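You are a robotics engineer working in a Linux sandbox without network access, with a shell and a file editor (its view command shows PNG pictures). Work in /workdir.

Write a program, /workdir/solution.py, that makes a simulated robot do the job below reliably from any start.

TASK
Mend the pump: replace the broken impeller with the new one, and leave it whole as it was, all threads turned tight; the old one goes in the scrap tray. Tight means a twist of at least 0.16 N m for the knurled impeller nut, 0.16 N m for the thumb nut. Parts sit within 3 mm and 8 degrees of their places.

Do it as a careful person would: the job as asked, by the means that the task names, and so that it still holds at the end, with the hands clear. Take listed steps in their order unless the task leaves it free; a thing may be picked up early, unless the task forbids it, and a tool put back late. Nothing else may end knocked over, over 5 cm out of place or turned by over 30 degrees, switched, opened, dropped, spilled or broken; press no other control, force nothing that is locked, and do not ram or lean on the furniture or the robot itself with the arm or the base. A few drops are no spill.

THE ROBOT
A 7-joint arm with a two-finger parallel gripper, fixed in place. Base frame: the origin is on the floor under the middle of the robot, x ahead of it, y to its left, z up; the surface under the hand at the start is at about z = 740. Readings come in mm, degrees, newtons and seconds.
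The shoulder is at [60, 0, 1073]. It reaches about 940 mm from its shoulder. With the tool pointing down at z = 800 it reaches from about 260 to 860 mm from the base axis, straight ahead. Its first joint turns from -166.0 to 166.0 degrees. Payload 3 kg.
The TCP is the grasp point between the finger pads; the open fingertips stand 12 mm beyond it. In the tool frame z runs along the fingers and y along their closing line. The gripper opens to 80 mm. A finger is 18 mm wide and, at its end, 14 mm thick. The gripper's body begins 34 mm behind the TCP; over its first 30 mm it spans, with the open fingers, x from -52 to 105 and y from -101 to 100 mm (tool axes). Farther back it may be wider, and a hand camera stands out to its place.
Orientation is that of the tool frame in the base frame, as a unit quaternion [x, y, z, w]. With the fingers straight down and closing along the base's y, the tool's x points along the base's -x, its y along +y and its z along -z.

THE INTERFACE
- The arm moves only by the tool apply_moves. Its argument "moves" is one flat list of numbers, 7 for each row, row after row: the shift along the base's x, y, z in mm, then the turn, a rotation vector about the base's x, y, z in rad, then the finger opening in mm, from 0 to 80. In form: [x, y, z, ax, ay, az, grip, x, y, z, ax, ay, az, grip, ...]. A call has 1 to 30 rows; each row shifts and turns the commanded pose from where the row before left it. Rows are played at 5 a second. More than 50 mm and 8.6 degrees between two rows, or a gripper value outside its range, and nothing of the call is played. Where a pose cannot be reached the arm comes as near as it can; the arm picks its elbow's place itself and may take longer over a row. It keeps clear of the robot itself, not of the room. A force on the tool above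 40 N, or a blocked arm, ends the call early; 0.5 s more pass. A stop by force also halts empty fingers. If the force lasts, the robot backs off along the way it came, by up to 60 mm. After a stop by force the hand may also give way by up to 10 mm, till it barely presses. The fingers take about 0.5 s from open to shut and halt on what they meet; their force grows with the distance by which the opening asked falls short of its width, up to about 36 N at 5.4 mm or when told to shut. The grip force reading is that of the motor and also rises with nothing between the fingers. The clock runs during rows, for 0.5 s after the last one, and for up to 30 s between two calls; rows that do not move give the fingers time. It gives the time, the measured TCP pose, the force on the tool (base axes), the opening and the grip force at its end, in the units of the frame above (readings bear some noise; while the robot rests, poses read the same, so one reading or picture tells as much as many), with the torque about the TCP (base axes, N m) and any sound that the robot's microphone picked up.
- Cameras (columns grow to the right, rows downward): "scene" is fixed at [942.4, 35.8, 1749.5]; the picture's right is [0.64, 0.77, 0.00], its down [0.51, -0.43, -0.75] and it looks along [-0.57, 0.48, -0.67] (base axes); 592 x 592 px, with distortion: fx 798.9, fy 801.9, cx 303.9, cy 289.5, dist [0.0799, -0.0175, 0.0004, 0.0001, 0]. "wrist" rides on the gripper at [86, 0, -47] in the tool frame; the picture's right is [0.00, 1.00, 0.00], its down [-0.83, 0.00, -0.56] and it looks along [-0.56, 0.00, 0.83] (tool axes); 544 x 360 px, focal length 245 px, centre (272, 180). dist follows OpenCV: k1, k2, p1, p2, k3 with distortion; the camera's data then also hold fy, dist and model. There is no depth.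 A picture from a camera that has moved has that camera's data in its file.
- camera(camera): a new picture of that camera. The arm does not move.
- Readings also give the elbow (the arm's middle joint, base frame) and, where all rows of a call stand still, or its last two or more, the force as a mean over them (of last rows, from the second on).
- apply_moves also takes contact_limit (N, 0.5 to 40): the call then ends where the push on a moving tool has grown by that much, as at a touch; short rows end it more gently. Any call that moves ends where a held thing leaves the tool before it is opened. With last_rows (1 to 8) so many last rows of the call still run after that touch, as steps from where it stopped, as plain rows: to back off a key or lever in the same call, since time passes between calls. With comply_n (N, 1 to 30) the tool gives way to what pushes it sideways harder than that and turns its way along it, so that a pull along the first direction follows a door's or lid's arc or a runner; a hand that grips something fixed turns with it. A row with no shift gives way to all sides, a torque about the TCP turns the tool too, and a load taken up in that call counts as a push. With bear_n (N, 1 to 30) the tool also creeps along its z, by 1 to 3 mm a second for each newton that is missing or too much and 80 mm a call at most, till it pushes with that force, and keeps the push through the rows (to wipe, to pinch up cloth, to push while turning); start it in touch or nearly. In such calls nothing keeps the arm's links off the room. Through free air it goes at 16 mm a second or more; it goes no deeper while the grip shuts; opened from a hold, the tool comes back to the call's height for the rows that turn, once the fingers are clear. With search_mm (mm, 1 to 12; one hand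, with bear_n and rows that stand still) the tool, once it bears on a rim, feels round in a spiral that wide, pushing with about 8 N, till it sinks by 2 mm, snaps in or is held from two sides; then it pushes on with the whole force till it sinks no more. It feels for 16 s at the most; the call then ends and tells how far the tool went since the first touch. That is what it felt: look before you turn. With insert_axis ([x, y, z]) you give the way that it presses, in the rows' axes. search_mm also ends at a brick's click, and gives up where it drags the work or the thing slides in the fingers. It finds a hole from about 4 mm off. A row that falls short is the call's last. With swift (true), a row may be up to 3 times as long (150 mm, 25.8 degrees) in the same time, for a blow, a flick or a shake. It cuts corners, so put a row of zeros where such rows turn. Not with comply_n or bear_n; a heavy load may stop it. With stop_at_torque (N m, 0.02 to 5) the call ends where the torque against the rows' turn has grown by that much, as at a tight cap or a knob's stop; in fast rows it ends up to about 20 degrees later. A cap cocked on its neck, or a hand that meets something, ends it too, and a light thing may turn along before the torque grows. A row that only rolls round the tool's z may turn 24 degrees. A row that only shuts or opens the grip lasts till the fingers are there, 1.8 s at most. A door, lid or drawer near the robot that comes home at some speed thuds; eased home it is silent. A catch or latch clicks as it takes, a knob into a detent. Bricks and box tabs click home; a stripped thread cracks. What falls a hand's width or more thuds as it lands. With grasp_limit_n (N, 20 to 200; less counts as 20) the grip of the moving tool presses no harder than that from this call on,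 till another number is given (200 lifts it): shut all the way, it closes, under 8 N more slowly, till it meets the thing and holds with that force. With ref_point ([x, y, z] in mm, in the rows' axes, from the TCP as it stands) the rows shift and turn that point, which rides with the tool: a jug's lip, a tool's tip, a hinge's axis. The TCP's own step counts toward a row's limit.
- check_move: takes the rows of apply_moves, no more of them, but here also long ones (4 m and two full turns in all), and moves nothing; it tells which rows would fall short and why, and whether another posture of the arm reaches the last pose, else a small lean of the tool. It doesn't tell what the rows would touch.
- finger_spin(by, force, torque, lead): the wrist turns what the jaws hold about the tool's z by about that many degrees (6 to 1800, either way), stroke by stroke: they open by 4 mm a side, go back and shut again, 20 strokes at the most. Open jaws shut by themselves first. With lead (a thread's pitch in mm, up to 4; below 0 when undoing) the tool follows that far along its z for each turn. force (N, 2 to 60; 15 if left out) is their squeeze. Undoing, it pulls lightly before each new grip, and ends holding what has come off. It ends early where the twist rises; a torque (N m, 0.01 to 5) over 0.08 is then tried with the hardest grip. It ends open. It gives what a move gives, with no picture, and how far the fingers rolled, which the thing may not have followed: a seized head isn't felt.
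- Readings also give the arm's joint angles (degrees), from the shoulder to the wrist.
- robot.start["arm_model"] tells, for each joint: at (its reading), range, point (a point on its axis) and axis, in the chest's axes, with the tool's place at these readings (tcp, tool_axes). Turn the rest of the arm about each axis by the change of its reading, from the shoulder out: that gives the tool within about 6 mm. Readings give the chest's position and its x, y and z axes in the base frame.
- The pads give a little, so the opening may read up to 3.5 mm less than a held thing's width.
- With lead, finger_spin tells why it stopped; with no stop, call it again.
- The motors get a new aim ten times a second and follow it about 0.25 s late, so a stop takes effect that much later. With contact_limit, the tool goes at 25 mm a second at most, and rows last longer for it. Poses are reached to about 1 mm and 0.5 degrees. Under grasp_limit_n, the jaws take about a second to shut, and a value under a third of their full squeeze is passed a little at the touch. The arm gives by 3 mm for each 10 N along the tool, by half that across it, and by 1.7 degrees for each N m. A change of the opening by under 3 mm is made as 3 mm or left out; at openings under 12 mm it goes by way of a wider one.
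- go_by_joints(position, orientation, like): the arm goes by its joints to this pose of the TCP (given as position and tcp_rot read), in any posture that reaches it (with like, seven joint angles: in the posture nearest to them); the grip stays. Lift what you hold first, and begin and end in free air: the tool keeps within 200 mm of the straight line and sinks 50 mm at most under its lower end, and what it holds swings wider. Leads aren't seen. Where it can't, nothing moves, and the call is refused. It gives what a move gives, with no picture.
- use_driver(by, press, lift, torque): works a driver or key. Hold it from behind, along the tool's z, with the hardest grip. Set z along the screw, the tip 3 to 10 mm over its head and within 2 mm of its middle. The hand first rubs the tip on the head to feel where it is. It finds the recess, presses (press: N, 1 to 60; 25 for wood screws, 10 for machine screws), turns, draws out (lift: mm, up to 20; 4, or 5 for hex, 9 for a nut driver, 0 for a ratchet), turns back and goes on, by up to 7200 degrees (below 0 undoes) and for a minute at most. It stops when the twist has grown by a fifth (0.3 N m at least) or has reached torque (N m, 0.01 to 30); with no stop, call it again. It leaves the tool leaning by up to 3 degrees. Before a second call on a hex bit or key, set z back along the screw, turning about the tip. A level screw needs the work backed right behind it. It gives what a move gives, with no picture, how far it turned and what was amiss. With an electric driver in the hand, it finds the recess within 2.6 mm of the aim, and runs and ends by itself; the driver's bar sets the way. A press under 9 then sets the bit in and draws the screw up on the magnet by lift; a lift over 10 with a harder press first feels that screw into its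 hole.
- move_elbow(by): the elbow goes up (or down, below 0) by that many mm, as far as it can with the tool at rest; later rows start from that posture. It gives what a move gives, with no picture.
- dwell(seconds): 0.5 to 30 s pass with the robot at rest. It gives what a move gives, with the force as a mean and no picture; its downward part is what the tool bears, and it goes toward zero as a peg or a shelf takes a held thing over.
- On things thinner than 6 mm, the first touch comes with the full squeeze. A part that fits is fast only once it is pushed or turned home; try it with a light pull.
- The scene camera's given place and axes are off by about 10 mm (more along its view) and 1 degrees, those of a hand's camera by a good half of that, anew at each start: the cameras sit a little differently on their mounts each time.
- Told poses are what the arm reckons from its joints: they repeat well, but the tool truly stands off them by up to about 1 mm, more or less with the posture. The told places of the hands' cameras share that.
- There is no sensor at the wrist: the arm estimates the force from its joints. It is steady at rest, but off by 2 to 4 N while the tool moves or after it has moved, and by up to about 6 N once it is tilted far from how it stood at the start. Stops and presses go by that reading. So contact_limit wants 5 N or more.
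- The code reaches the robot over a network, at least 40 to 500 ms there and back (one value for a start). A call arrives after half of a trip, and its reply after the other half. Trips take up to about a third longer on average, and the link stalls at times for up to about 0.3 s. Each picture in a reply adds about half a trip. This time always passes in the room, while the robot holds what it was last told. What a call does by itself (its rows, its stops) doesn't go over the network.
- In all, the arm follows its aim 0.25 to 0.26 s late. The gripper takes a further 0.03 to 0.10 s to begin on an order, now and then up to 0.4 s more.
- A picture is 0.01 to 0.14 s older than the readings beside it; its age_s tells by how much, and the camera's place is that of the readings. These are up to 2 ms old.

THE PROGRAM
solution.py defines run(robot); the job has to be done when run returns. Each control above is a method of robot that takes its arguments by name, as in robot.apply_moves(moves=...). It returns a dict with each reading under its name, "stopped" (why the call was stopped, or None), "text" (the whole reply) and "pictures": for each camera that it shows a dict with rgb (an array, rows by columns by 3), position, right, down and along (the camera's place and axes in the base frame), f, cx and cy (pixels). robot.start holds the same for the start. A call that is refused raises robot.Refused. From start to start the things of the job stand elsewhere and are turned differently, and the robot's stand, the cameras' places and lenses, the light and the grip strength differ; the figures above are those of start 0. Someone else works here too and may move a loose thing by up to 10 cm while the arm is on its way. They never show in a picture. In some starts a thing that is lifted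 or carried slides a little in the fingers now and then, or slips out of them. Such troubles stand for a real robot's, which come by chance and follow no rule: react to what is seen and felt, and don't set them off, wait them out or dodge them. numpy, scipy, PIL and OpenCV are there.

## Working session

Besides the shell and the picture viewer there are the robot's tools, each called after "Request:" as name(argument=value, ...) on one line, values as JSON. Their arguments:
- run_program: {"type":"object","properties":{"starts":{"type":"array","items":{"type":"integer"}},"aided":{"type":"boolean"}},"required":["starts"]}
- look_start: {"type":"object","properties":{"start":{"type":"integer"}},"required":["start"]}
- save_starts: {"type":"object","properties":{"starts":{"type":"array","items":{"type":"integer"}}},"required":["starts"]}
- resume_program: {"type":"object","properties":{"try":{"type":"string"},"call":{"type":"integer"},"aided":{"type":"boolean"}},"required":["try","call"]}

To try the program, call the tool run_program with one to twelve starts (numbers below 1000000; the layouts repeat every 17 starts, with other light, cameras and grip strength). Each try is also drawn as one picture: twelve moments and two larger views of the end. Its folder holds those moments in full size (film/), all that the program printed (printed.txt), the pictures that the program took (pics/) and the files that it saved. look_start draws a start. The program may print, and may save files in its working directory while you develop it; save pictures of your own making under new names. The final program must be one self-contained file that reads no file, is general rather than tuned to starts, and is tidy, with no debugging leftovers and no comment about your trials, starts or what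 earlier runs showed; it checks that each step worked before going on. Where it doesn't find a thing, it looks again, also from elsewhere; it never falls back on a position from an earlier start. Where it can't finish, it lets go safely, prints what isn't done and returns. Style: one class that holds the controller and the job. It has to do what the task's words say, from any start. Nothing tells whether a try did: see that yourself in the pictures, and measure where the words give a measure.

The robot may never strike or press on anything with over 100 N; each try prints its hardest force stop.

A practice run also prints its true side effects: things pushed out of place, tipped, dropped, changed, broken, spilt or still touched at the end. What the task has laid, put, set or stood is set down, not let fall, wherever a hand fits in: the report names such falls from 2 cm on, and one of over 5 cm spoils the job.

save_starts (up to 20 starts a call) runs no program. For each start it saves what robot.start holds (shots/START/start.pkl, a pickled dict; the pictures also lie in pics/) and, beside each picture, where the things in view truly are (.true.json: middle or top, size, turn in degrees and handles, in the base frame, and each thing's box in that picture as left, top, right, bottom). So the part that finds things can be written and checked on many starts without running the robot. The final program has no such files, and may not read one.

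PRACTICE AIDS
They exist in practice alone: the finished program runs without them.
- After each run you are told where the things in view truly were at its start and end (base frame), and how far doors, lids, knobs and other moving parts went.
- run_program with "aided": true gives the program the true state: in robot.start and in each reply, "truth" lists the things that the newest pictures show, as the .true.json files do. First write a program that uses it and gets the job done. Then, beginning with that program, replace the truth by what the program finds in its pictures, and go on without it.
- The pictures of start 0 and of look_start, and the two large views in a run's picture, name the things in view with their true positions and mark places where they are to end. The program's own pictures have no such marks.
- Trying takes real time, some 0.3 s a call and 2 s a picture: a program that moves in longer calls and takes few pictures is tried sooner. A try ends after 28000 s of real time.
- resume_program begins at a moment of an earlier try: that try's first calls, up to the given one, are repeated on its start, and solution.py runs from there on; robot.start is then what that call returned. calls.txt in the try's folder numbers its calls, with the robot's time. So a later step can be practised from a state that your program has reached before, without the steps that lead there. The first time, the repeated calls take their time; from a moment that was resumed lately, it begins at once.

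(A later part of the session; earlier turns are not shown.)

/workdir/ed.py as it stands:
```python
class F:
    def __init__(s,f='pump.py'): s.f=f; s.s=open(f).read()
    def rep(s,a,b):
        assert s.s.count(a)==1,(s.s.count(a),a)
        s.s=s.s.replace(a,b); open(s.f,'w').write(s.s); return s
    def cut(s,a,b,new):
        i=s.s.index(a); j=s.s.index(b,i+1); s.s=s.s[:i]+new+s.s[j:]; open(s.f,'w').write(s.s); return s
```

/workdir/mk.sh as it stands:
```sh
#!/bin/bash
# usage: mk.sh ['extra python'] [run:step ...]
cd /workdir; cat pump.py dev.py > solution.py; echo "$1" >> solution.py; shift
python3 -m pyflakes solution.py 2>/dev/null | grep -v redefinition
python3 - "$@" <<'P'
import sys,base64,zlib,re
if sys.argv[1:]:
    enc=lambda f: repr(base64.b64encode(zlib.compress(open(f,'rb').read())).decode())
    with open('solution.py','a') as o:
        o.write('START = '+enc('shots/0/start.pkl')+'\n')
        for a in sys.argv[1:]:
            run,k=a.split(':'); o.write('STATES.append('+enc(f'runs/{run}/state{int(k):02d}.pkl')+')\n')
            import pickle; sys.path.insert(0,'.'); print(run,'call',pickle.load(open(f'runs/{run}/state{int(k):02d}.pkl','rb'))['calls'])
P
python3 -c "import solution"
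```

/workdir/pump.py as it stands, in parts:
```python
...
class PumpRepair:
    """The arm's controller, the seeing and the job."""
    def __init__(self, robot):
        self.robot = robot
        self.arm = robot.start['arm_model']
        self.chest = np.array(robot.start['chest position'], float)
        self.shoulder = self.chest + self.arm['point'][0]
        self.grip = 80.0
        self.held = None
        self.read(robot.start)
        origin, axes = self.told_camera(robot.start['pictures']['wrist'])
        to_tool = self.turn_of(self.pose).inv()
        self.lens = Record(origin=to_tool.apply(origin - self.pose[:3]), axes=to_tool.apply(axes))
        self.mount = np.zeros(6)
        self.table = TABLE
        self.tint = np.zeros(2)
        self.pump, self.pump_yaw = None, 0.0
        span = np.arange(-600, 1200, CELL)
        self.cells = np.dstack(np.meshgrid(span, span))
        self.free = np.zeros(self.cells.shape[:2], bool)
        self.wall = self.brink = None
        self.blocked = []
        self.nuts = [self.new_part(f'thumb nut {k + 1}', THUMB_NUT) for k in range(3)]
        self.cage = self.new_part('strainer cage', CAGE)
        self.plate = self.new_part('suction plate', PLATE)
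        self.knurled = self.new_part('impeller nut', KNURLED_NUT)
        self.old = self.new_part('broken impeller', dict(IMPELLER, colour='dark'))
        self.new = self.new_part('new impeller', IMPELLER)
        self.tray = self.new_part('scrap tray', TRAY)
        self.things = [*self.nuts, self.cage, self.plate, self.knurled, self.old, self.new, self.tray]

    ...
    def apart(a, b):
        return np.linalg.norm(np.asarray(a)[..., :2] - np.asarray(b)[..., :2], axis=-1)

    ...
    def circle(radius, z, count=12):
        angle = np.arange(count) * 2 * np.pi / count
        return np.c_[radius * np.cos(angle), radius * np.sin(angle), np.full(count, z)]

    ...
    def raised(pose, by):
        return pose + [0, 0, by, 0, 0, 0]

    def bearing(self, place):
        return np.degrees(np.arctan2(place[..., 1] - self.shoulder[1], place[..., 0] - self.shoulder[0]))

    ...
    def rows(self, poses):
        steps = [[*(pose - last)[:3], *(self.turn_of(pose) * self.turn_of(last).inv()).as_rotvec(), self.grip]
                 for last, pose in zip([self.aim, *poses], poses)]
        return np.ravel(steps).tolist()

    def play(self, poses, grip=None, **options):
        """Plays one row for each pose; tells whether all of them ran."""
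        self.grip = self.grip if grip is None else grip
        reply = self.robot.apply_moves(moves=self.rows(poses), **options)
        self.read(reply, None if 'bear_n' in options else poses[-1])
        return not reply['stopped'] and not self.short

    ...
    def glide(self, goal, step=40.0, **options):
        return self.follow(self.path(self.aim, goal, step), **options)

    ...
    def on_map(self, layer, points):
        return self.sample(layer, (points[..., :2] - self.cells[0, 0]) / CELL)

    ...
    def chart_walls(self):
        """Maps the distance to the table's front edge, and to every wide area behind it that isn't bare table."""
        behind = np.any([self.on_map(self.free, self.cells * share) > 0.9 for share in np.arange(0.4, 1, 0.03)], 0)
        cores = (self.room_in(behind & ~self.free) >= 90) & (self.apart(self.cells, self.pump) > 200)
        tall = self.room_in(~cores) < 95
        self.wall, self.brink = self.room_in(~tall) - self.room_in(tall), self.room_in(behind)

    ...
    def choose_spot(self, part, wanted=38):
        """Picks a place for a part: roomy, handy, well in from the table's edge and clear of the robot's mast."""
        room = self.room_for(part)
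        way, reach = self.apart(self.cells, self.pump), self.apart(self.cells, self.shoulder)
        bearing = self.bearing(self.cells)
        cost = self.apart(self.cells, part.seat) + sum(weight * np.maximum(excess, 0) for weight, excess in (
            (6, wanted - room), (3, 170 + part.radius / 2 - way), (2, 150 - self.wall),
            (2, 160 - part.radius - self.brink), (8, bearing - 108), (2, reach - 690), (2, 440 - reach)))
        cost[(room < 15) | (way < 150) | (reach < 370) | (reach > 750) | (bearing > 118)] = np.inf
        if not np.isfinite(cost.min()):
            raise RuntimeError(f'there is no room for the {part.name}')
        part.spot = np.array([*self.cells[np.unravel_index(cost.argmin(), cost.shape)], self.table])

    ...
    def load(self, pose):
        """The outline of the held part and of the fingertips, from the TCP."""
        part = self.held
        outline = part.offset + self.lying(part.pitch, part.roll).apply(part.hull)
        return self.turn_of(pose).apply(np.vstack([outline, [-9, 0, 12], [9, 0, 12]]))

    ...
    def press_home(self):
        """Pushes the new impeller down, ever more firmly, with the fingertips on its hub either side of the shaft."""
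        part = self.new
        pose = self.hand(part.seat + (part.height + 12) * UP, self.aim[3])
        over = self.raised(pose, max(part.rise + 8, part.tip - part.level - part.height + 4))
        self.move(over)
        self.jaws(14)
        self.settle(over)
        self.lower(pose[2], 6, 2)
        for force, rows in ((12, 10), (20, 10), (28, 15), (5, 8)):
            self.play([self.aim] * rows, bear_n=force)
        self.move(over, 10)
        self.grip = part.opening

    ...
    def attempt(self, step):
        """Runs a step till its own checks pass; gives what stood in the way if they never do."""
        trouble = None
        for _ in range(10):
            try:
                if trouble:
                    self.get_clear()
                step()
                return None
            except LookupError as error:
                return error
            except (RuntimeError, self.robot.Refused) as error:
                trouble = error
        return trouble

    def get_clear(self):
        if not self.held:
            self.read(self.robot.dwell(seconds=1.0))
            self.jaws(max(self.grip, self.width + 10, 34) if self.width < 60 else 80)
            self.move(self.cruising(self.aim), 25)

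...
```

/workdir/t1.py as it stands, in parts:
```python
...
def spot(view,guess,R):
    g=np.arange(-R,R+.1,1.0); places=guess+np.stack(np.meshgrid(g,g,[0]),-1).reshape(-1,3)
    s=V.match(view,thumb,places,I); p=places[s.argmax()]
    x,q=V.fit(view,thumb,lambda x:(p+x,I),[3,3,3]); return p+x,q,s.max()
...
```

View /workdir/v/a.png

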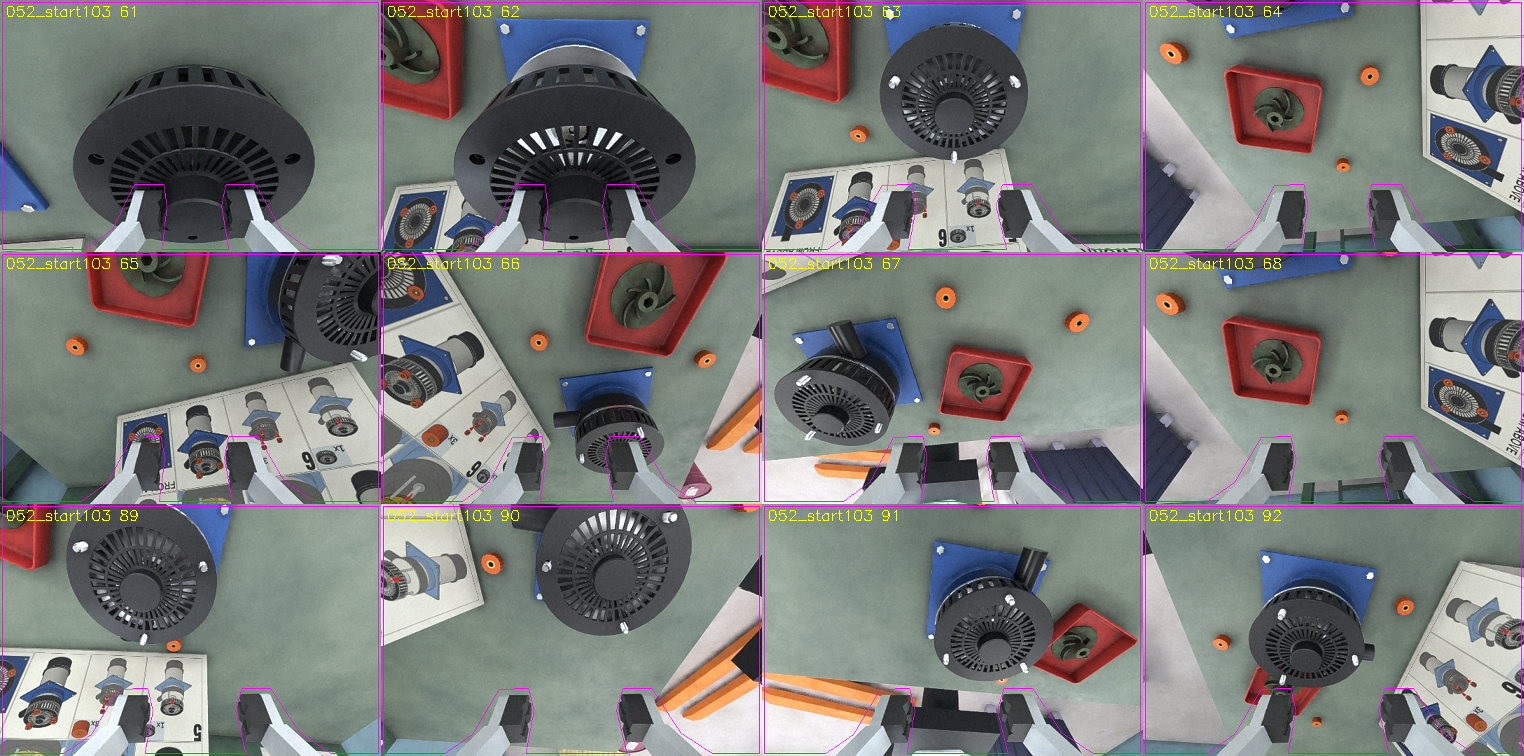

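```bash
cd /workdir && L=runs/052_start103/log.txt; grep -n "best thumb nut 3\|leaflet" $L | sed 's/scene truth.*\(\["leaflet[^]]*]\).*/\1/' | cut -c1-200 | tail -32; python3 - <<'P'
import pickle,numpy as np,cv2
from pump import *
st=pickle.load(open('runs/052_start103/state12.pkl','rb'))
im=np.dstack([st['free']*120+60]*3).astype(np.uint8); im[st['wall']<0]=(0,0,200); im[(st['wall']>0)&(st['wall']<8)]=(0,200,200)
im=cv2.resize(im,None,fx=4,fy=4,interpolation=cv2.INTER_NEAREST)
f=lambda p:(int((p[0]+600)/5*4),int((p[1]+600)/5*4))
for p in [(0,615),(151,708),(61,735),(-32,748),(103,870)]: cv2.circle(im,f(p),8,(0,255,0),2)
cv2.imwrite('v/b.png',im[700:1400,150:1000][::-1])
P
```

```text
197:      best thumb nut 3 (13.80 [152.2, 708.0, 756.3, 138.3, 8.0, 9.0]) gaps [5.0, 5.0, 5.0, 5.1] stretch 615.71 t 0.57
571:      best thumb nut 3 (0.90 [152.6, 707.5, 754.0, 108.3, 0.0, 0.0]) gaps [4.4, 6.2, 7.0, 7.5] stretch 635.48 t 0.01
584:      best thumb nut 3 (0.90 [152.6, 708.6, 754.5, 108.3, 0.0, 0.0]) gaps [4.4, 6.6, 7.3, 7.8] stretch 636.49 t 0.01
587:      best thumb nut 3 (2.62 [152.6, 708.5, 755.5, 133.3, 10.9, 10.3] -14.08 0) gaps [5.2, 8.7, 9.3, 9.6] stretch 609.07 t 2.21
602:["leaflet", [103.0, 870.0, 873.0]
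632:      best thumb nut 3 (0.75 [62.5, 735.3, 754.5, 273.3, 0.0, 0.0]) gaps [-46.5, -4.0, -4.0, -4.0] stretch 656.86 t 0.01
635:      best thumb nut 3 (3.86 [62.4, 735.4, 755.4, 95.3, -14.9, -1.4] 13.93 0) gaps [-17.9, -17.1, 1.9, 3.7] stretch 710.15 t 2.12
652:      best thumb nut 3 (2.19 [-169.5, 650.0, 756.5, 175.2, -1.2, -13.9]) gaps [22.9, 23.6, 34.1, 37.7] stretch 632.54 t 0.41
655:["leaflet", [103.0, 877.0, 873.0]
674:      best thumb nut 3 (0.75 [-31.8, 748.4, 755.2, 273.3, 0.0, 0.0]) gaps [-64.6, -3.4, -3.4, 0.3] stretch 675.16 t 0.01
677:      best thumb nut 3 (1.98 [-31.8, 748.6, 755.7, 95.8, -9.9, -1.0] 8.80 0) gaps [-33.5, -4.6, -0.2, 2.2] stretch 710.24 t 2.11
691:["leaflet", [103.0, 884.0, 873.0]
710:      best thumb nut 3 (0.75 [-31.5, 748.8, 754.1, 273.3, 0.0, 0.0]) gaps [-65.4, -4.4, -4.4, 0.6] stretch 675.65 t 0.01
713:      best thumb nut 3 (4.33 [-31.8, 748.9, 754.4, 93.6, -10.0, -0.6] 8.91 0) gaps [-33.1, -5.3, -0.3, 0.9] stretch 710.68 t 2.19
726:["leaflet", [103.0, 884.0, 873.0]
745:      best thumb nut 3 (0.75 [-31.3, 748.4, 755.1, 273.3, 0.0, 0.0]) gaps [-64.6, -3.4, -3.4, 0.2] stretch 675.15 t 0.01
748:      best thumb nut 3 (3.73 [-31.5, 748.5, 755.6, 80.6, -9.9, 1.6] 9.60 0) gaps [-28.8, -14.6, 0.8, 2.0] stretch 708.80 t 2.27
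761:["leaflet", [103.0, 885.0, 873.0]
780:      best thumb nut 3 (0.75 [-31.0, 747.4, 755.4, 273.3, 0.0, 0.0]) gaps [-63.4, -3.2, -3.2, -0.9] stretch 674.07 t 0.01
782:      best thumb nut 3 (4.40 [-31.3, 748.0, 754.7, 267.8, -5.0, 0.2] -0.78 0) gaps [-70.6, -0.5, 0.6, 0.6] stretch 691.56 t 0.23
793:["leaflet", [100.0, 904.0, 873.0]
813:      best thumb nut 3 (0.90 [-31.0, 748.5, 754.5, 288.3, 0.0, 0.0]) gaps [-84.3, -3.2, 3.8, 11.4] stretch 675.31 t 0.01
816:      best thumb nut 3 (4.63 [-31.2, 748.7, 755.2, 271.4, 15.0, 0.4] 16.59 0) gaps [-32.4, -10.3, -9.4, -8.2] stretch 631.73 t 2.25
829:      best thumb nut 3 (2.66 [-170.2, 650.0, 755.2, 171.3, -2.5, -16.4]) gaps [28.6, 29.4, 36.8, 45.9] stretch 641.12 t 0.57
847:["leaflet", [100.0, 904.0, 873.0]
855:      best thumb nut 3 (1.05 [-170.5, 651.1, 754.4, 308.4, 0.0, 0.0]) gaps [19.5, 19.8, 20.4, 38.8] stretch 612.92 t 0.01
859:      best thumb nut 3 (1.05 [-171.5, 650.1, 754.0, 308.4, 0.0, 0.0]) gaps [19.5, 19.8, 20.5, 38.5] stretch 612.33 t 0.01
```

View /workdir/v/b.png

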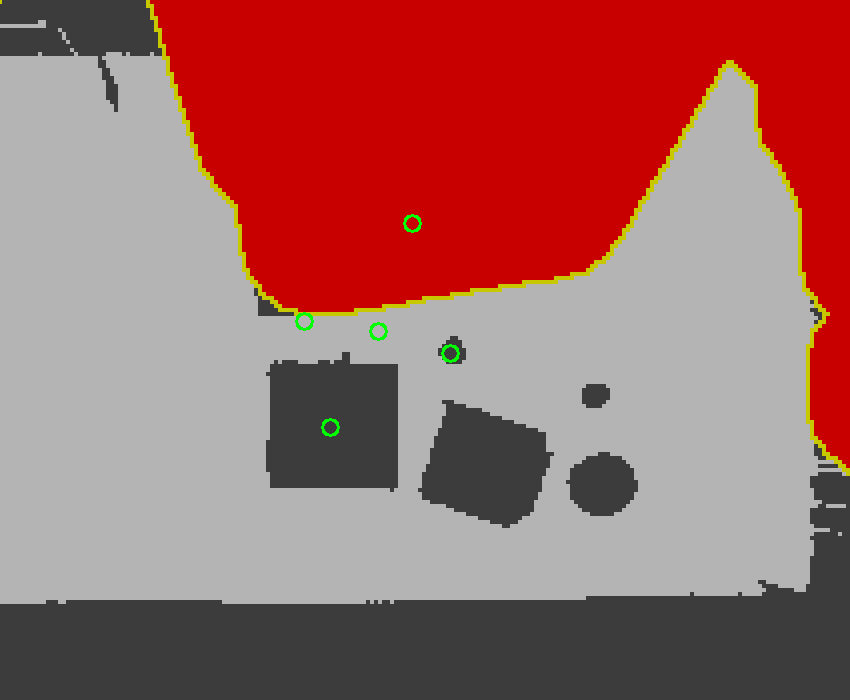

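```bash
cd /workdir && cat > t10.py <<'P'
import pickle,glob,sys,numpy as np,cv2,importlib
import pump
from pump import *
S=pickle.load(open('shots/0/start.pkl','rb'))
lay={}
for d in sorted(glob.glob('runs/0[345][0-9]_start*/state01.pkl')):
    lay[int(d.split('start')[1].split('/')[0])%17]=d
ims=[];rows=[]
for k,d in sorted(lay.items()):
    st=pickle.load(open(d,'rb'))
    P=PumpRepair(Record(start=S,Refused=KeyError,check_move=lambda moves:{}))
    for a in ('free','pump','pump_yaw','table'): setattr(P,a,st[a])
    P.chart_walls()
    for a,b in zip(P.things,st['things']):
        for f in ('place','yaw','seat'): setattr(a,f,getattr(b,f))
    order=eval(sys.argv[1]) if sys.argv[1:] else (P.cage,P.plate,*P.nuts,P.knurled)
    for p in order: P.choose_spot(p)
    out=[]
    im=np.dstack([P.free*120+60]*3).astype(np.uint8); im[P.wall<0]=(0,0,160); im=cv2.resize(im,None,fx=1.6,fy=1.6,interpolation=cv2.INTER_NEAREST)
    for p in order:
        r=(P.on_map(P.wall,p.spot),P.on_map(P.brink,p.spot),P.apart(p.spot,P.pump),P.apart(p.spot,P.shoulder),P.bearing(p.spot),P.apart(p.spot,p.seat),p.radius)
        rows.append(r); out.append('%s w%3.0f b%3.0f p%3.0f'%(p.name[0]+p.name[-1],*r[:3]))
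        cv2.circle(im,(int((p.spot[0]+600)/5*1.6),int((p.spot[1]+600)/5*1.6)),int(p.radius/5*1.6),(0,255,0),1)
    print('%2d'%k,' | '.join(out))
    c=((P.pump[:2]+600)/5*1.6).astype(int); im=np.pad(im,((200,200),(200,200),(0,0)))[c[1]+200-110:c[1]+200+100,c[0]+200-150:c[0]+200+150][::-1].copy()
    cv2.putText(im,str(k),(5,16),0,.5,(0,255,255),1); ims.append(im)
while len(ims)%5: ims.append(np.zeros_like(ims[0]))
cv2.imwrite('v/a.png',np.vstack([np.hstack(ims[i:i+5]) for i in range(0,len(ims),5)]))
r=np.array(rows); n=r[r[:,6]<20]
print('nuts: wall<100',(n[:,0]<100).sum(),'<130',(n[:,0]<130).sum(),'brink<70',(n[:,1]<70).sum(),'<100',(n[:,1]<100).sum(),'mean way',n[:,5].mean().round(),'max reach',n[:,3].max().round(),'max bearing',n[:,4].max().round(),'of',len(n))
P
python3 t10.py
```

```text
 0 se w334 b150 p202 | se w253 b192 p354 | t1 w203 b275 p178 | t2 w241 b270 p248 | t3 w325 b 95 p283 | it w418 b 50 p193
 1 se w188 b225 p202 | se w300 b 75 p211 | t1 w160 b235 p325 | t2 w310 b 50 p176 | t3 w 71 b295 p176 | it w110 b275 p274
 2 se w269 b135 p203 | se w320 b 85 p320 | t1 w334 b 50 p182 | t2 w340 b 40 p173 | t3 w344 b 40 p171 | it w331 b150 p320
 3 se w304 b175 p203 | se w309 b 95 p362 | t1 w382 b 70 p187 | t2 w399 b 45 p177 | t3 w380 b 50 p184 | it w270 b160 p151
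 4 se w226 b175 p202 | se w270 b 96 p328 | t1 w281 b190 p325 | t2 w312 b 70 p187 | t3 w315 b 50 p177 | it w225 b260 p300
 5 se w211 b175 p202 | se w313 b109 p324 | t1 w107 b290 p168 | t2 w330 b 70 p187 | t3 w398 b 45 p177 | it w178 b220 p320
 6 se w241 b235 p202 | se w390 b 80 p215 | t1 w155 b290 p160 | t2 w355 b 90 p189 | t3 w400 b 45 p179 | it w134 b325 p170
 7 se w276 b155 p202 | se w269 b110 p368 | t1 w350 b 85 p232 | t2 w360 b 56 p189 | t3 w349 b 95 p295 | it w380 b 40 p177
 8 se w250 b235 p202 | se w389 b 80 p211 | t1 w135 b325 p170 | t2 w374 b140 p287 | t3 w218 b148 p335 | it w300 b 91 p172
 9 se w275 b148 p211 | se w274 b 84 p212 | t1 w146 b214 p166 | t2 w225 b249 p277 | t3 w 74 b287 p177 | it w170 b326 p300
10 se w165 b230 p202 | se w308 b 80 p207 | t1 w281 b150 p305 | t2 w243 b220 p331 | t3 w316 b125 p300 | it w342 b 85 p250
11 se w272 b175 p202 | se w253 b 95 p386 | t1 w152 b280 p159 | t2 w353 b 70 p187 | t3 w365 b 45 p173 | it w274 b150 p330
12 se w180 b180 p202 | se w296 b 90 p213 | t1 w 65 b295 p171 | t2 w150 b216 p321 | t3 w280 b150 p339 | it w280 b 80 p184
13 se w245 b170 p202 | se w240 b189 p364 | t1 w127 b285 p169 | t2 w345 b 66 p191 | t3 w251 b176 p153 | it w371 b 50 p185
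14 se w225 b155 p205 | se w260 b130 p370 | t1 w319 b 65 p177 | t2 w347 b 47 p165 | t3 w316 b120 p275 | it w361 b 45 p175
15 se w250 b160 p202 | se w344 b113 p303 | t1 w134 b280 p171 | t2 w227 b200 p316 | t3 w281 b180 p205 | it w360 b 56 p186
16 se w160 b175 p202 | se w266 b 80 p211 | t1 w150 b200 p325 | t2 w260 b 71 p183 | t3 w303 b120 p322 | it w224 b125 p329
nuts: wall<100 3 <130 6 brink<70 19 <100 31 mean way 206.0 max reach 749.0 max bearing 118.0 of 68
```

View /workdir/v/a.png

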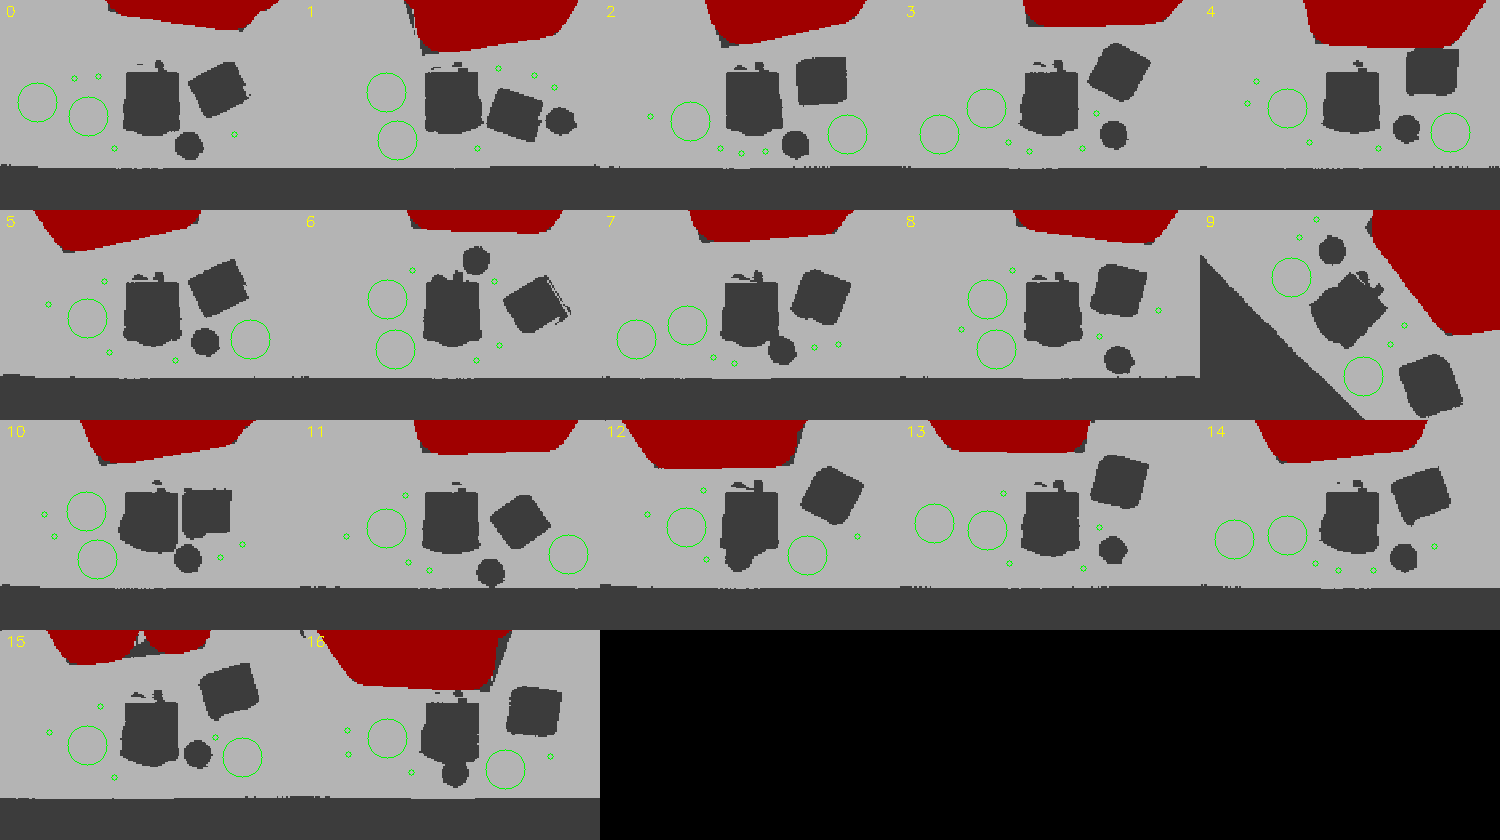

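```bash
cd /workdir && python3 - <<'P'
from ed import F
F('pump.py').rep("(2, 150 - self.wall),","(6, 140 - self.wall),")
P
python3 t10.py
```

```text
 0 se w334 b150 p202 | se w253 b192 p354 | t1 w203 b275 p178 | t2 w241 b270 p248 | t3 w325 b 95 p283 | it w418 b 50 p193
 1 se w188 b225 p202 | se w300 b 75 p211 | t1 w140 b250 p303 | t2 w310 b 50 p176 | t3 w180 b225 p369 | it w166 b153 p446
 2 se w269 b135 p203 | se w320 b 85 p320 | t1 w334 b 50 p182 | t2 w340 b 40 p173 | t3 w344 b 40 p171 | it w331 b150 p320
 3 se w304 b175 p203 | se w309 b 95 p362 | t1 w382 b 70 p187 | t2 w399 b 45 p177 | t3 w380 b 50 p184 | it w270 b160 p151
 4 se w226 b175 p202 | se w270 b 96 p328 | t1 w281 b190 p325 | t2 w312 b 70 p187 | t3 w315 b 50 p177 | it w225 b260 p300
 5 se w211 b175 p202 | se w313 b109 p324 | t1 w124 b275 p152 | t2 w330 b 70 p187 | t3 w398 b 45 p177 | it w178 b220 p320
 6 se w241 b235 p202 | se w390 b 80 p215 | t1 w155 b290 p160 | t2 w355 b 90 p189 | t3 w400 b 45 p179 | it w139 b320 p166
 7 se w276 b155 p202 | se w269 b110 p368 | t1 w350 b 85 p232 | t2 w360 b 56 p189 | t3 w349 b 95 p295 | it w380 b 40 p177
 8 se w250 b235 p202 | se w389 b 80 p211 | t1 w140 b320 p166 | t2 w374 b140 p287 | t3 w218 b148 p335 | it w300 b 91 p172
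 9 se w275 b148 p211 | se w274 b 84 p212 | t1 w146 b214 p166 | t2 w225 b249 p277 | t3 w170 b326 p300 | it w268 b193 p323
10 se w165 b230 p202 | se w308 b 80 p207 | t1 w281 b150 p305 | t2 w243 b220 p331 | t3 w316 b125 p300 | it w342 b 85 p250
11 se w272 b175 p202 | se w253 b 95 p386 | t1 w152 b280 p159 | t2 w353 b 70 p187 | t3 w365 b 45 p173 | it w274 b150 p330
12 se w180 b180 p202 | se w296 b 90 p213 | t1 w140 b226 p321 | t2 w280 b 80 p184 | t3 w280 b150 p339 | it w216 b152 p329
13 se w245 b170 p202 | se w240 b189 p364 | t1 w140 b270 p153 | t2 w345 b 66 p191 | t3 w251 b176 p153 | it w371 b 50 p185
14 se w225 b155 p205 | se w260 b130 p370 | t1 w319 b 65 p177 | t2 w347 b 47 p165 | t3 w316 b120 p275 | it w361 b 45 p175
15 se w250 b160 p202 | se w344 b113 p303 | t1 w140 b275 p160 | t2 w227 b200 p316 | t3 w281 b180 p205 | it w360 b 56 p186
16 se w160 b175 p202 | se w266 b 80 p211 | t1 w140 b210 p325 | t2 w260 b 71 p183 | t3 w303 b120 p322 | it w214 b135 p327
nuts: wall<100 0 <130 1 brink<70 19 <100 31 mean way 216.0 max reach 749.0 max bearing 118.0 of 68
```

View /workdir/v/a.png

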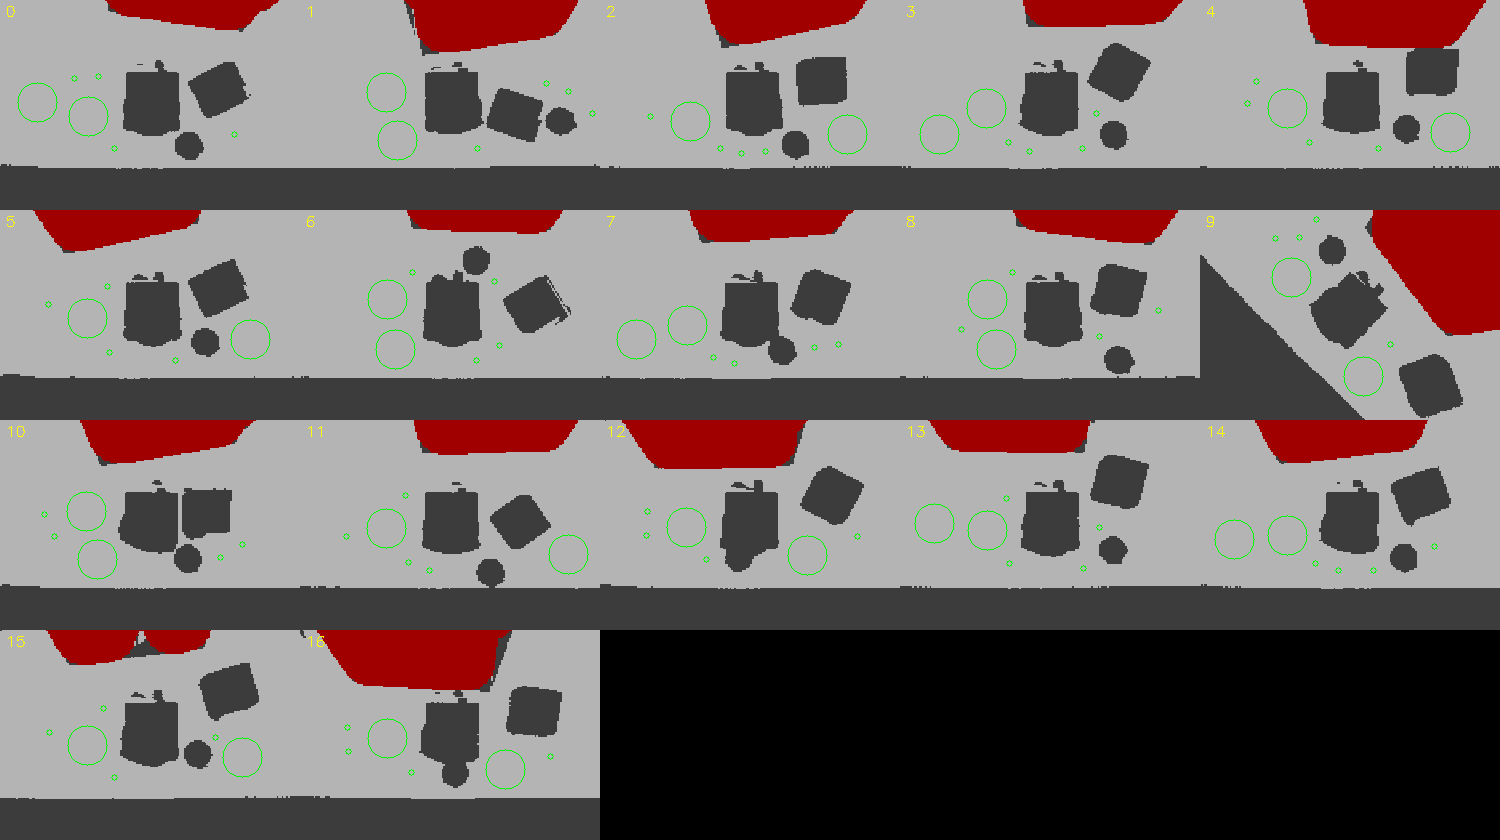

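```bash
cd /workdir && python3 - <<'P'
import numpy as np,glob
for d in sorted(glob.glob('runs/044_*')):
    L=[l.split() for l in open(d+'/calls.txt')]
    t=np.array([float(l[1]) for l in L]); n=[l[3] for l in L]; dt=np.diff(t,prepend=0)
    k=n.index('finger_spin'); best=None
    for i in range(250,k):
        if all(x=='apply_moves' for x in n[i:i+5]) and 'camera' in n[i+5:i+8]:
            e=np.abs(dt[i:i+4]-[2.7,2.7,3.7,2.3]).sum()
            if best is None or e<best[0]: best=(e,i)
    i=best[1]; print(d[5:],'call',i+1,np.round(dt[i:i+5],1),'dwells',n.count('dwell'))
P
python3 - <<'P'
from ed import F
F('/workdir/pump.py').rep("""                if trouble:
                    self.get_clear()
""","""                if trouble:
                    print(f'Trying again: {trouble}.')
                    self.get_clear()
""")
P
```

```text
044_start100 call 310 [2.8 2.5 3.6 2.1 1.3] dwells 1
044_start101 call 321 [2.7 2.7 3.7 2.3 1.3] dwells 4
044_start102 call 320 [2.8 2.7 3.8 2.4 1.4] dwells 1
044_start103 call 336 [2.7 1.  3.7 2.3 1.3] dwells 3
044_start104 call 311 [2.6 2.7 3.6 2.2 1.2] dwells 1
044_start105 call 319 [2.6 2.6 1.4 2.2 1.2] dwells 1
044_start106 call 329 [3.  2.9 4.  2.6 1.7] dwells 1
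044_start107 call 325 [2.6 2.6 1.  2.2 1.2] dwells 1
044_start108 call 315 [2.7 2.8 3.6 2.3 1.3] dwells 1
044_start109 call 329 [2.9 2.8 3.8 2.5 1.4] dwells 2
044_start110 call 311 [2.6 2.6 3.6 2.3 1.2] dwells 1
044_start111 call 322 [2.7 2.7 3.6 2.3 1.2] dwells 2
```

```bash
cd /workdir && python3 - <<'P'
from ed import F
f=F('pump.py')
f.rep("""        for force, rows in ((12, 10), (20, 10), (28, 15), (5, 8)):
            self.play([self.aim] * rows, bear_n=force)
""","""        self.glide(self.raised(pose, -5), 1.2)
        for force in (28, 5):
            self.play([self.aim] * 12, bear_n=force)
""")
f.rep('''"""Pushes the new impeller down, ever more firmly, with the fingertips on its hub either side of the shaft."""''',
      '''"""Pushes the new impeller slowly down and firmly home, with the fingertips on its hub beside the shaft."""''')
P
./mk.sh 'STOP_AFTER=9'
```

```text
(no output)
```

Request:
run_program(starts=[103,105,107,102,33,34,29,26], aided=true)

```text
start 103: the program ran to its end; ended at 754 s after 402 calls; force stops 0; side effects: none; picture: runs/053_start103/film.png
truly, at the start (base frame, mm): new impeller middle [336.0, 539.0, 753.0], turned -78.0 degrees; suction plate middle [0.0, 615.0, 815.0], turned 0.0 degrees; strainer cage middle [0.0, 615.0, 831.0], turned 0.0 degrees; thumb nut middle [0.0, 669.0, 845.0], turned 0.0 degrees; thumb nut middle [-47.0, 588.0, 845.0], turned 0.0 degrees; thumb nut middle [47.0, 588.0, 845.0], turned 0.0 degrees; scrap top [186.0, 565.0, 744.0], turned -19.0 degrees; scrap tray middle [186.0, 565.0, 755.0], turned -19.0 degrees
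truly, at the end (base frame, mm): new impeller middle [0.0, 615.0, 800.0], turned -120.0 degrees; suction plate middle [-167.0, 485.0, 749.0], turned 0.0 degrees; strainer cage middle [-202.0, 635.0, 761.0], turned 0.0 degrees; knurled impeller nut middle [-51.0, 450.0, 747.0], turned 22.0 degrees; thumb nut middle [303.0, 660.0, 747.0], turned 125.0 degrees; thumb nut middle [83.0, 461.0, 747.0], turned 71.0 degrees; thumb nut middle [379.0, 641.0, 747.0], turned 119.0 degrees; broken impeller middle [183.0, 567.0, 757.0], turned -103.0 degrees; scrap top [186.0, 565.0, 744.0], turned -19.0 degrees; leaflet middle [103.0, 870.0, 873.0], turned 8.0 degrees; scrap tray middle [186.0, 565.0, 755.0], turned -19.0 degrees
503 slid impeller nut [1.1, 0.0, 15.9, 0.0]
608 TROUBLE the fingers missed the new impeller
Trying again: the fingers missed the new impeller.
628 SCAN new impeller L49 True r320 z13 tilt0 | true err [1.2, -0.6, -0.1] tilt 0
653 SCAN new impeller L53 True r319 z13 tilt0 | true err [0.7, -0.4, 0.2] tilt 0
674 TROUBLE the new impeller slipped out of the fingers
Trying again: the new impeller slipped out of the fingers.
694 SCAN new impeller L59 True r318 z13 tilt0 | true err [0.9, -0.5, 0.2] tilt 0
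The pump is mended, and the broken impeller lies in the scrap tray.
t 753.8 pics 66 calls 402

start 105: the program ran to its end; ended at 596 s after 333 calls; force stops 0; side effects: none; picture: runs/053_start105/film.png
truly, at the start (base frame, mm): new impeller middle [393.0, 600.0, 753.0], turned 91.0 degrees; suction plate middle [200.0, 715.0, 815.0], turned 0.0 degrees; strainer cage middle [200.0, 715.0, 831.0], turned 0.0 degrees; thumb nut middle [200.0, 769.0, 845.0], turned 0.0 degrees; thumb nut middle [153.0, 688.0, 845.0], turned 0.0 degrees; thumb nut middle [247.0, 688.0, 845.0], turned 0.0 degrees; scrap top [396.0, 786.0, 744.0], turned -29.0 degrees
truly, at the end (base frame, mm): new impeller middle [200.0, 715.0, 800.0], turned 120.0 degrees; strainer cage middle [0.0, 686.0, 761.0], turned 0.0 degrees; knurled impeller nut middle [344.0, 671.0, 747.0], turned 84.0 degrees; thumb nut middle [71.0, 575.0, 747.0], turned 82.0 degrees; thumb nut middle [140.0, 551.0, 747.0], turned 41.0 degrees; thumb nut middle [298.0, 562.0, 747.0], turned 104.0 degrees; broken impeller middle [389.0, 774.0, 757.0], turned 148.0 degrees; scrap top [396.0, 786.0, 744.0], turned -29.0 degrees; scrap tray middle [396.0, 786.0, 755.0], turned -29.0 degrees; leaflet middle [335.0, 1036.0, 873.0], turned 1.0 degrees
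532 slid broken impeller [1.0, 0.0, 25.0, -0.5]
The pump is mended, and the broken impeller lies in the scrap tray.
t 596.2 pics 50 calls 333

start 107: the program ran to its end; ended at 569 s after 312 calls; force stops 1, the hardest at 40 N; side effects: none; picture: runs/053_start107/film.png
truly, at the start (base frame, mm): new impeller middle [264.0, 509.0, 753.0], turned 27.0 degrees; suction plate middle [100.0, 615.0, 815.0], turned 0.0 degrees; strainer cage middle [100.0, 615.0, 831.0], turned 0.0 degrees; thumb nut middle [100.0, 669.0, 845.0], turned 0.0 degrees; thumb nut middle [53.0, 588.0, 845.0], turned 0.0 degrees; thumb nut middle [147.0, 588.0, 845.0], turned 0.0 degrees; scrap top [295.0, 667.0, 744.0], turned 25.0 degrees; scrap tray middle [295.0, 667.0, 755.0], turned 25.0 degrees
truly, at the end (base frame, mm): new impeller middle [100.0, 615.0, 800.0], turned 0.0 degrees; suction plate middle [411.0, 514.0, 749.0], turned 0.0 degrees; strainer cage middle [-100.0, 585.0, 761.0], turned 0.0 degrees; knurled impeller nut middle [-220.0, 631.0, 747.0], turned 103.0 degrees; thumb nut middle [-35.0, 684.0, 747.0], turned -77.0 degrees; thumb nut middle [-28.0, 484.0, 747.0], turned 64.0 degrees; thumb nut middle [173.0, 453.0, 747.0], turned 81.0 degrees; broken impeller middle [295.0, 668.0, 757.0], turned 71.0 degrees; scrap top [296.0, 668.0, 744.0], turned 25.0 degrees; scrap tray middle [296.0, 668.0, 755.0], turned 25.0 degrees; leaflet middle [15.0, 922.0, 873.0], turned 12.0 degrees
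509 slid broken impeller [0.5, 0.0, 27.9, -0.6]
The pump is mended, and the broken impeller lies in the scrap tray.
t 569.2 pics 49 calls 312

start 102: the program ran to its end; ended at 709 s after 357 calls; force stops 0; side effects: none; picture: runs/053_start102/film.png
truly, at the start (base frame, mm): new impeller middle [315.0, 517.0, 753.0], turned 45.0 degrees; suction plate middle [200.0, 665.0, 815.0], turned 0.0 degrees; strainer cage middle [200.0, 665.0, 831.0], turned 0.0 degrees; thumb nut middle [200.0, 719.0, 845.0], turned 0.0 degrees; thumb nut middle [153.0, 638.0, 845.0], turned 0.0 degrees; thumb nut middle [247.0, 638.0, 845.0], turned 0.0 degrees; scrap top [395.0, 687.0, 744.0], turned -63.0 degrees
truly, at the end (base frame, mm): new impeller middle [200.0, 665.0, 800.0], turned 60.0 degrees; suction plate middle [-155.0, 655.0, 749.0], turned 1.0 degrees; strainer cage middle [6.0, 611.0, 761.0], turned -4.0 degrees; knurled impeller nut middle [76.0, 509.0, 747.0], turned 169.0 degrees; thumb nut middle [35.0, 735.0, 747.0], turned -58.0 degrees; thumb nut middle [-39.0, 731.0, 747.0], turned 123.0 degrees; thumb nut middle [461.0, 556.0, 747.0], turned 83.0 degrees; broken impeller middle [394.0, 688.0, 757.0], turned 64.0 degrees; scrap top [395.0, 687.0, 744.0], turned -63.0 degrees; scrap tray middle [395.0, 687.0, 755.0], turned -63.0 degrees; leaflet middle [288.0, 994.0, 873.0], turned -8.0 degrees
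129 slid thumb nut 1 [-0.8, 0.0, 16.8, 0.0]
379 slid strainer cage [0.7, 0.0, 45.9, -0.2]
416 slid suction plate [0.2, -0.0, 21.6, -0.2]
524 TROUBLE the impeller nut slipped out of the fingers
Trying again: the impeller nut slipped out of the fingers.
545 SCAN impeller nut L39 True r199 z6 tilt1 | true err [-0.3, 0.3, -0.5] tilt 180
624 TROUBLE the fingers missed the new impeller
Trying again: the fingers missed the new impeller.
644 SCAN new impeller L49 True r211 z13 tilt1 | true err [-0.7, 0.4, 0.5] tilt 0
The pump is mended, and the broken impeller lies in the scrap tray.
t 708.7 pics 56 calls 357

start 33: the program ran to its end; ended at 598 s after 349 calls; force stops 0; side effects: none; picture: runs/053_start33/film.png
truly, at the start (base frame, mm): new impeller middle [161.0, 476.0, 753.0], turned 87.0 degrees; suction plate middle [150.0, 615.0, 815.0], turned 0.0 degrees; strainer cage middle [150.0, 615.0, 831.0], turned 0.0 degrees; thumb nut middle [150.0, 669.0, 845.0], turned 0.0 degrees; thumb nut middle [103.0, 588.0, 845.0], turned 0.0 degrees; thumb nut middle [197.0, 588.0, 845.0], turned 0.0 degrees; scrap top [389.0, 662.0, 744.0], turned -99.0 degrees; scrap tray middle [389.0, 662.0, 755.0], turned -99.0 degrees
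truly, at the end (base frame, mm): new impeller middle [150.0, 615.0, 800.0], turned 60.0 degrees; suction plate middle [321.0, 491.0, 749.0], turned 0.0 degrees; strainer cage middle [-50.0, 586.0, 761.0], turned 0.0 degrees; knurled impeller nut middle [-169.0, 545.0, 747.0], turned 124.0 degrees; thumb nut middle [-176.0, 621.0, 747.0], turned 123.0 degrees; thumb nut middle [25.0, 480.0, 747.0], turned -4.0 degrees; thumb nut middle [460.0, 525.0, 747.0], turned 106.0 degrees; broken impeller middle [389.0, 662.0, 757.0], turned 43.0 degrees; scrap top [389.0, 662.0, 744.0], turned -99.0 degrees; leaflet middle [64.0, 836.0, 873.0], turned -4.0 degrees; scrap tray middle [389.0, 662.0, 755.0], turned -99.0 degrees
315 TROUBLE the thumb nut 3 slipped out of the fingers
Trying again: the thumb nut 3 slipped out of the fingers.
335 SCAN thumb nut 3 L25 True r323 z7 tilt1 | true err [-0.2, -0.2, -0.2] tilt 0
The pump is mended, and the broken impeller lies in the scrap tray.
t 598.3 pics 52 calls 349

start 34: the program ran to its end; ended at 664 s after 344 calls; force stops 1, the hardest at 40 N; side effects: none; picture: runs/053_start34/film.png
truly, at the start (base frame, mm): new impeller middle [315.0, 517.0, 753.0], turned 45.0 degrees; suction plate middle [200.0, 665.0, 815.0], turned 0.0 degrees; strainer cage middle [200.0, 665.0, 831.0], turned 0.0 degrees; thumb nut middle [200.0, 719.0, 845.0], turned 0.0 degrees; thumb nut middle [153.0, 638.0, 845.0], turned 0.0 degrees; thumb nut middle [247.0, 638.0, 845.0], turned 0.0 degrees; scrap top [395.0, 687.0, 744.0], turned -63.0 degrees
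truly, at the end (base frame, mm): new impeller middle [200.0, 665.0, 800.0], turned 0.0 degrees; suction plate middle [-165.0, 650.0, 749.0], turned 0.0 degrees; strainer cage middle [0.0, 636.0, 761.0], turned 0.0 degrees; knurled impeller nut middle [141.0, 500.0, 747.0], turned 42.0 degrees; thumb nut middle [55.0, 749.0, 747.0], turned -76.0 degrees; thumb nut middle [74.0, 532.0, 747.0], turned 63.0 degrees; thumb nut middle [461.0, 555.0, 747.0], turned 83.0 degrees; broken impeller middle [395.0, 687.0, 757.0], turned 64.0 degrees; scrap top [395.0, 687.0, 744.0], turned -63.0 degrees; scrap tray middle [395.0, 687.0, 755.0], turned -63.0 degrees; leaflet middle [288.0, 994.0, 873.0], turned -8.0 degrees
The pump is mended, and the broken impeller lies in the scrap tray.
t 663.6 pics 50 calls 344

start 29: the program ran to its end; ended at 638 s after 345 calls; force stops 0; side effects: none; picture: runs/053_start29/film.png
truly, at the start (base frame, mm): new impeller middle [113.0, 442.0, 753.0], turned -173.0 degrees; suction plate middle [150.0, 565.0, 815.0], turned 0.0 degrees; strainer cage middle [150.0, 565.0, 831.0], turned 0.0 degrees; thumb nut middle [150.0, 619.0, 845.0], turned 0.0 degrees; thumb nut middle [103.0, 538.0, 845.0], turned 0.0 degrees; thumb nut middle [197.0, 538.0, 845.0], turned 0.0 degrees; scrap top [386.0, 628.0, 744.0], turned -28.0 degrees
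truly, at the end (base frame, mm): new impeller middle [150.0, 565.0, 800.0], turned -180.0 degrees; suction plate middle [335.0, 445.0, 749.0], turned 0.0 degrees; strainer cage middle [-50.0, 535.0, 761.0], turned 0.0 degrees; knurled impeller nut middle [-175.0, 516.0, 747.0], turned 122.0 degrees; thumb nut middle [-164.0, 590.0, 747.0], turned 123.0 degrees; thumb nut middle [485.0, 510.0, 747.0], turned 124.0 degrees; broken impeller middle [387.0, 628.0, 757.0], turned 23.0 degrees; scrap top [386.0, 628.0, 744.0], turned -28.0 degrees; leaflet middle [64.0, 818.0, 873.0], turned 2.0 degrees; scrap tray middle [386.0, 628.0, 755.0], turned -28.0 degrees
213 TROUBLE the thumb nut 2 slipped out of the fingers
Trying again: the thumb nut 2 slipped out of the fingers.
228 SCAN thumb nut 2 L19 True r148 z13 tilt90 | true err [0.2, -0.6, -1.0] tilt 90
284 SCAN thumb nut 2 L23 True r438 z7 tilt1 | true err [0.6, 0.0, -0.9] tilt 180
The pump is mended, and the broken impeller lies in the scrap tray.
t 637.5 pics 55 calls 345

start 26: the program ran to its end; ended at 635 s after 327 calls; force stops 1, the hardest at 40 N; side effects: none; picture: runs/053_start26/film.png
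truly, at the start (base frame, mm): new impeller middle [411.0, 507.0, 753.0], turned 38.0 degrees; suction plate middle [470.0, 329.0, 815.0], turned -45.0 degrees; strainer cage middle [470.0, 329.0, 831.0], turned -45.0 degrees; thumb nut middle [508.0, 367.0, 845.0], turned -45.0 degrees; thumb nut middle [418.0, 343.0, 845.0], turned -45.0 degrees; thumb nut middle [484.0, 277.0, 845.0], turned -45.0 degrees; scrap top [695.0, 107.0, 744.0], turned 20.0 degrees
truly, at the end (base frame, mm): new impeller middle [470.0, 329.0, 800.0], turned 15.0 degrees; suction plate middle [520.0, 131.0, 749.0], turned -45.0 degrees; strainer cage middle [290.0, 425.0, 761.0], turned -45.0 degrees; knurled impeller nut middle [235.0, 539.0, 747.0], turned 57.0 degrees; thumb nut middle [605.0, 225.0, 747.0], turned 76.0 degrees; thumb nut middle [376.0, 420.0, 747.0], turned 76.0 degrees; thumb nut middle [381.0, 610.0, 747.0], turned 75.0 degrees; broken impeller middle [695.0, 106.0, 757.0], turned -30.0 degrees; scrap top [695.0, 107.0, 744.0], turned 20.0 degrees; leaflet middle [715.0, 469.0, 873.0], turned -53.0 degrees; scrap tray middle [695.0, 107.0, 755.0], turned 20.0 degrees
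231 TROUBLE the thumb nut 2 slipped out of the fingers
Trying again: the thumb nut 2 slipped out of the fingers.
252 SCAN thumb nut 2 L19 True r131 z7 tilt2 | true err [0.0, -0.1, -0.0] tilt 0
The pump is mended, and the broken impeller lies in the scrap tray.
t 635.1 pics 51 calls 327
```

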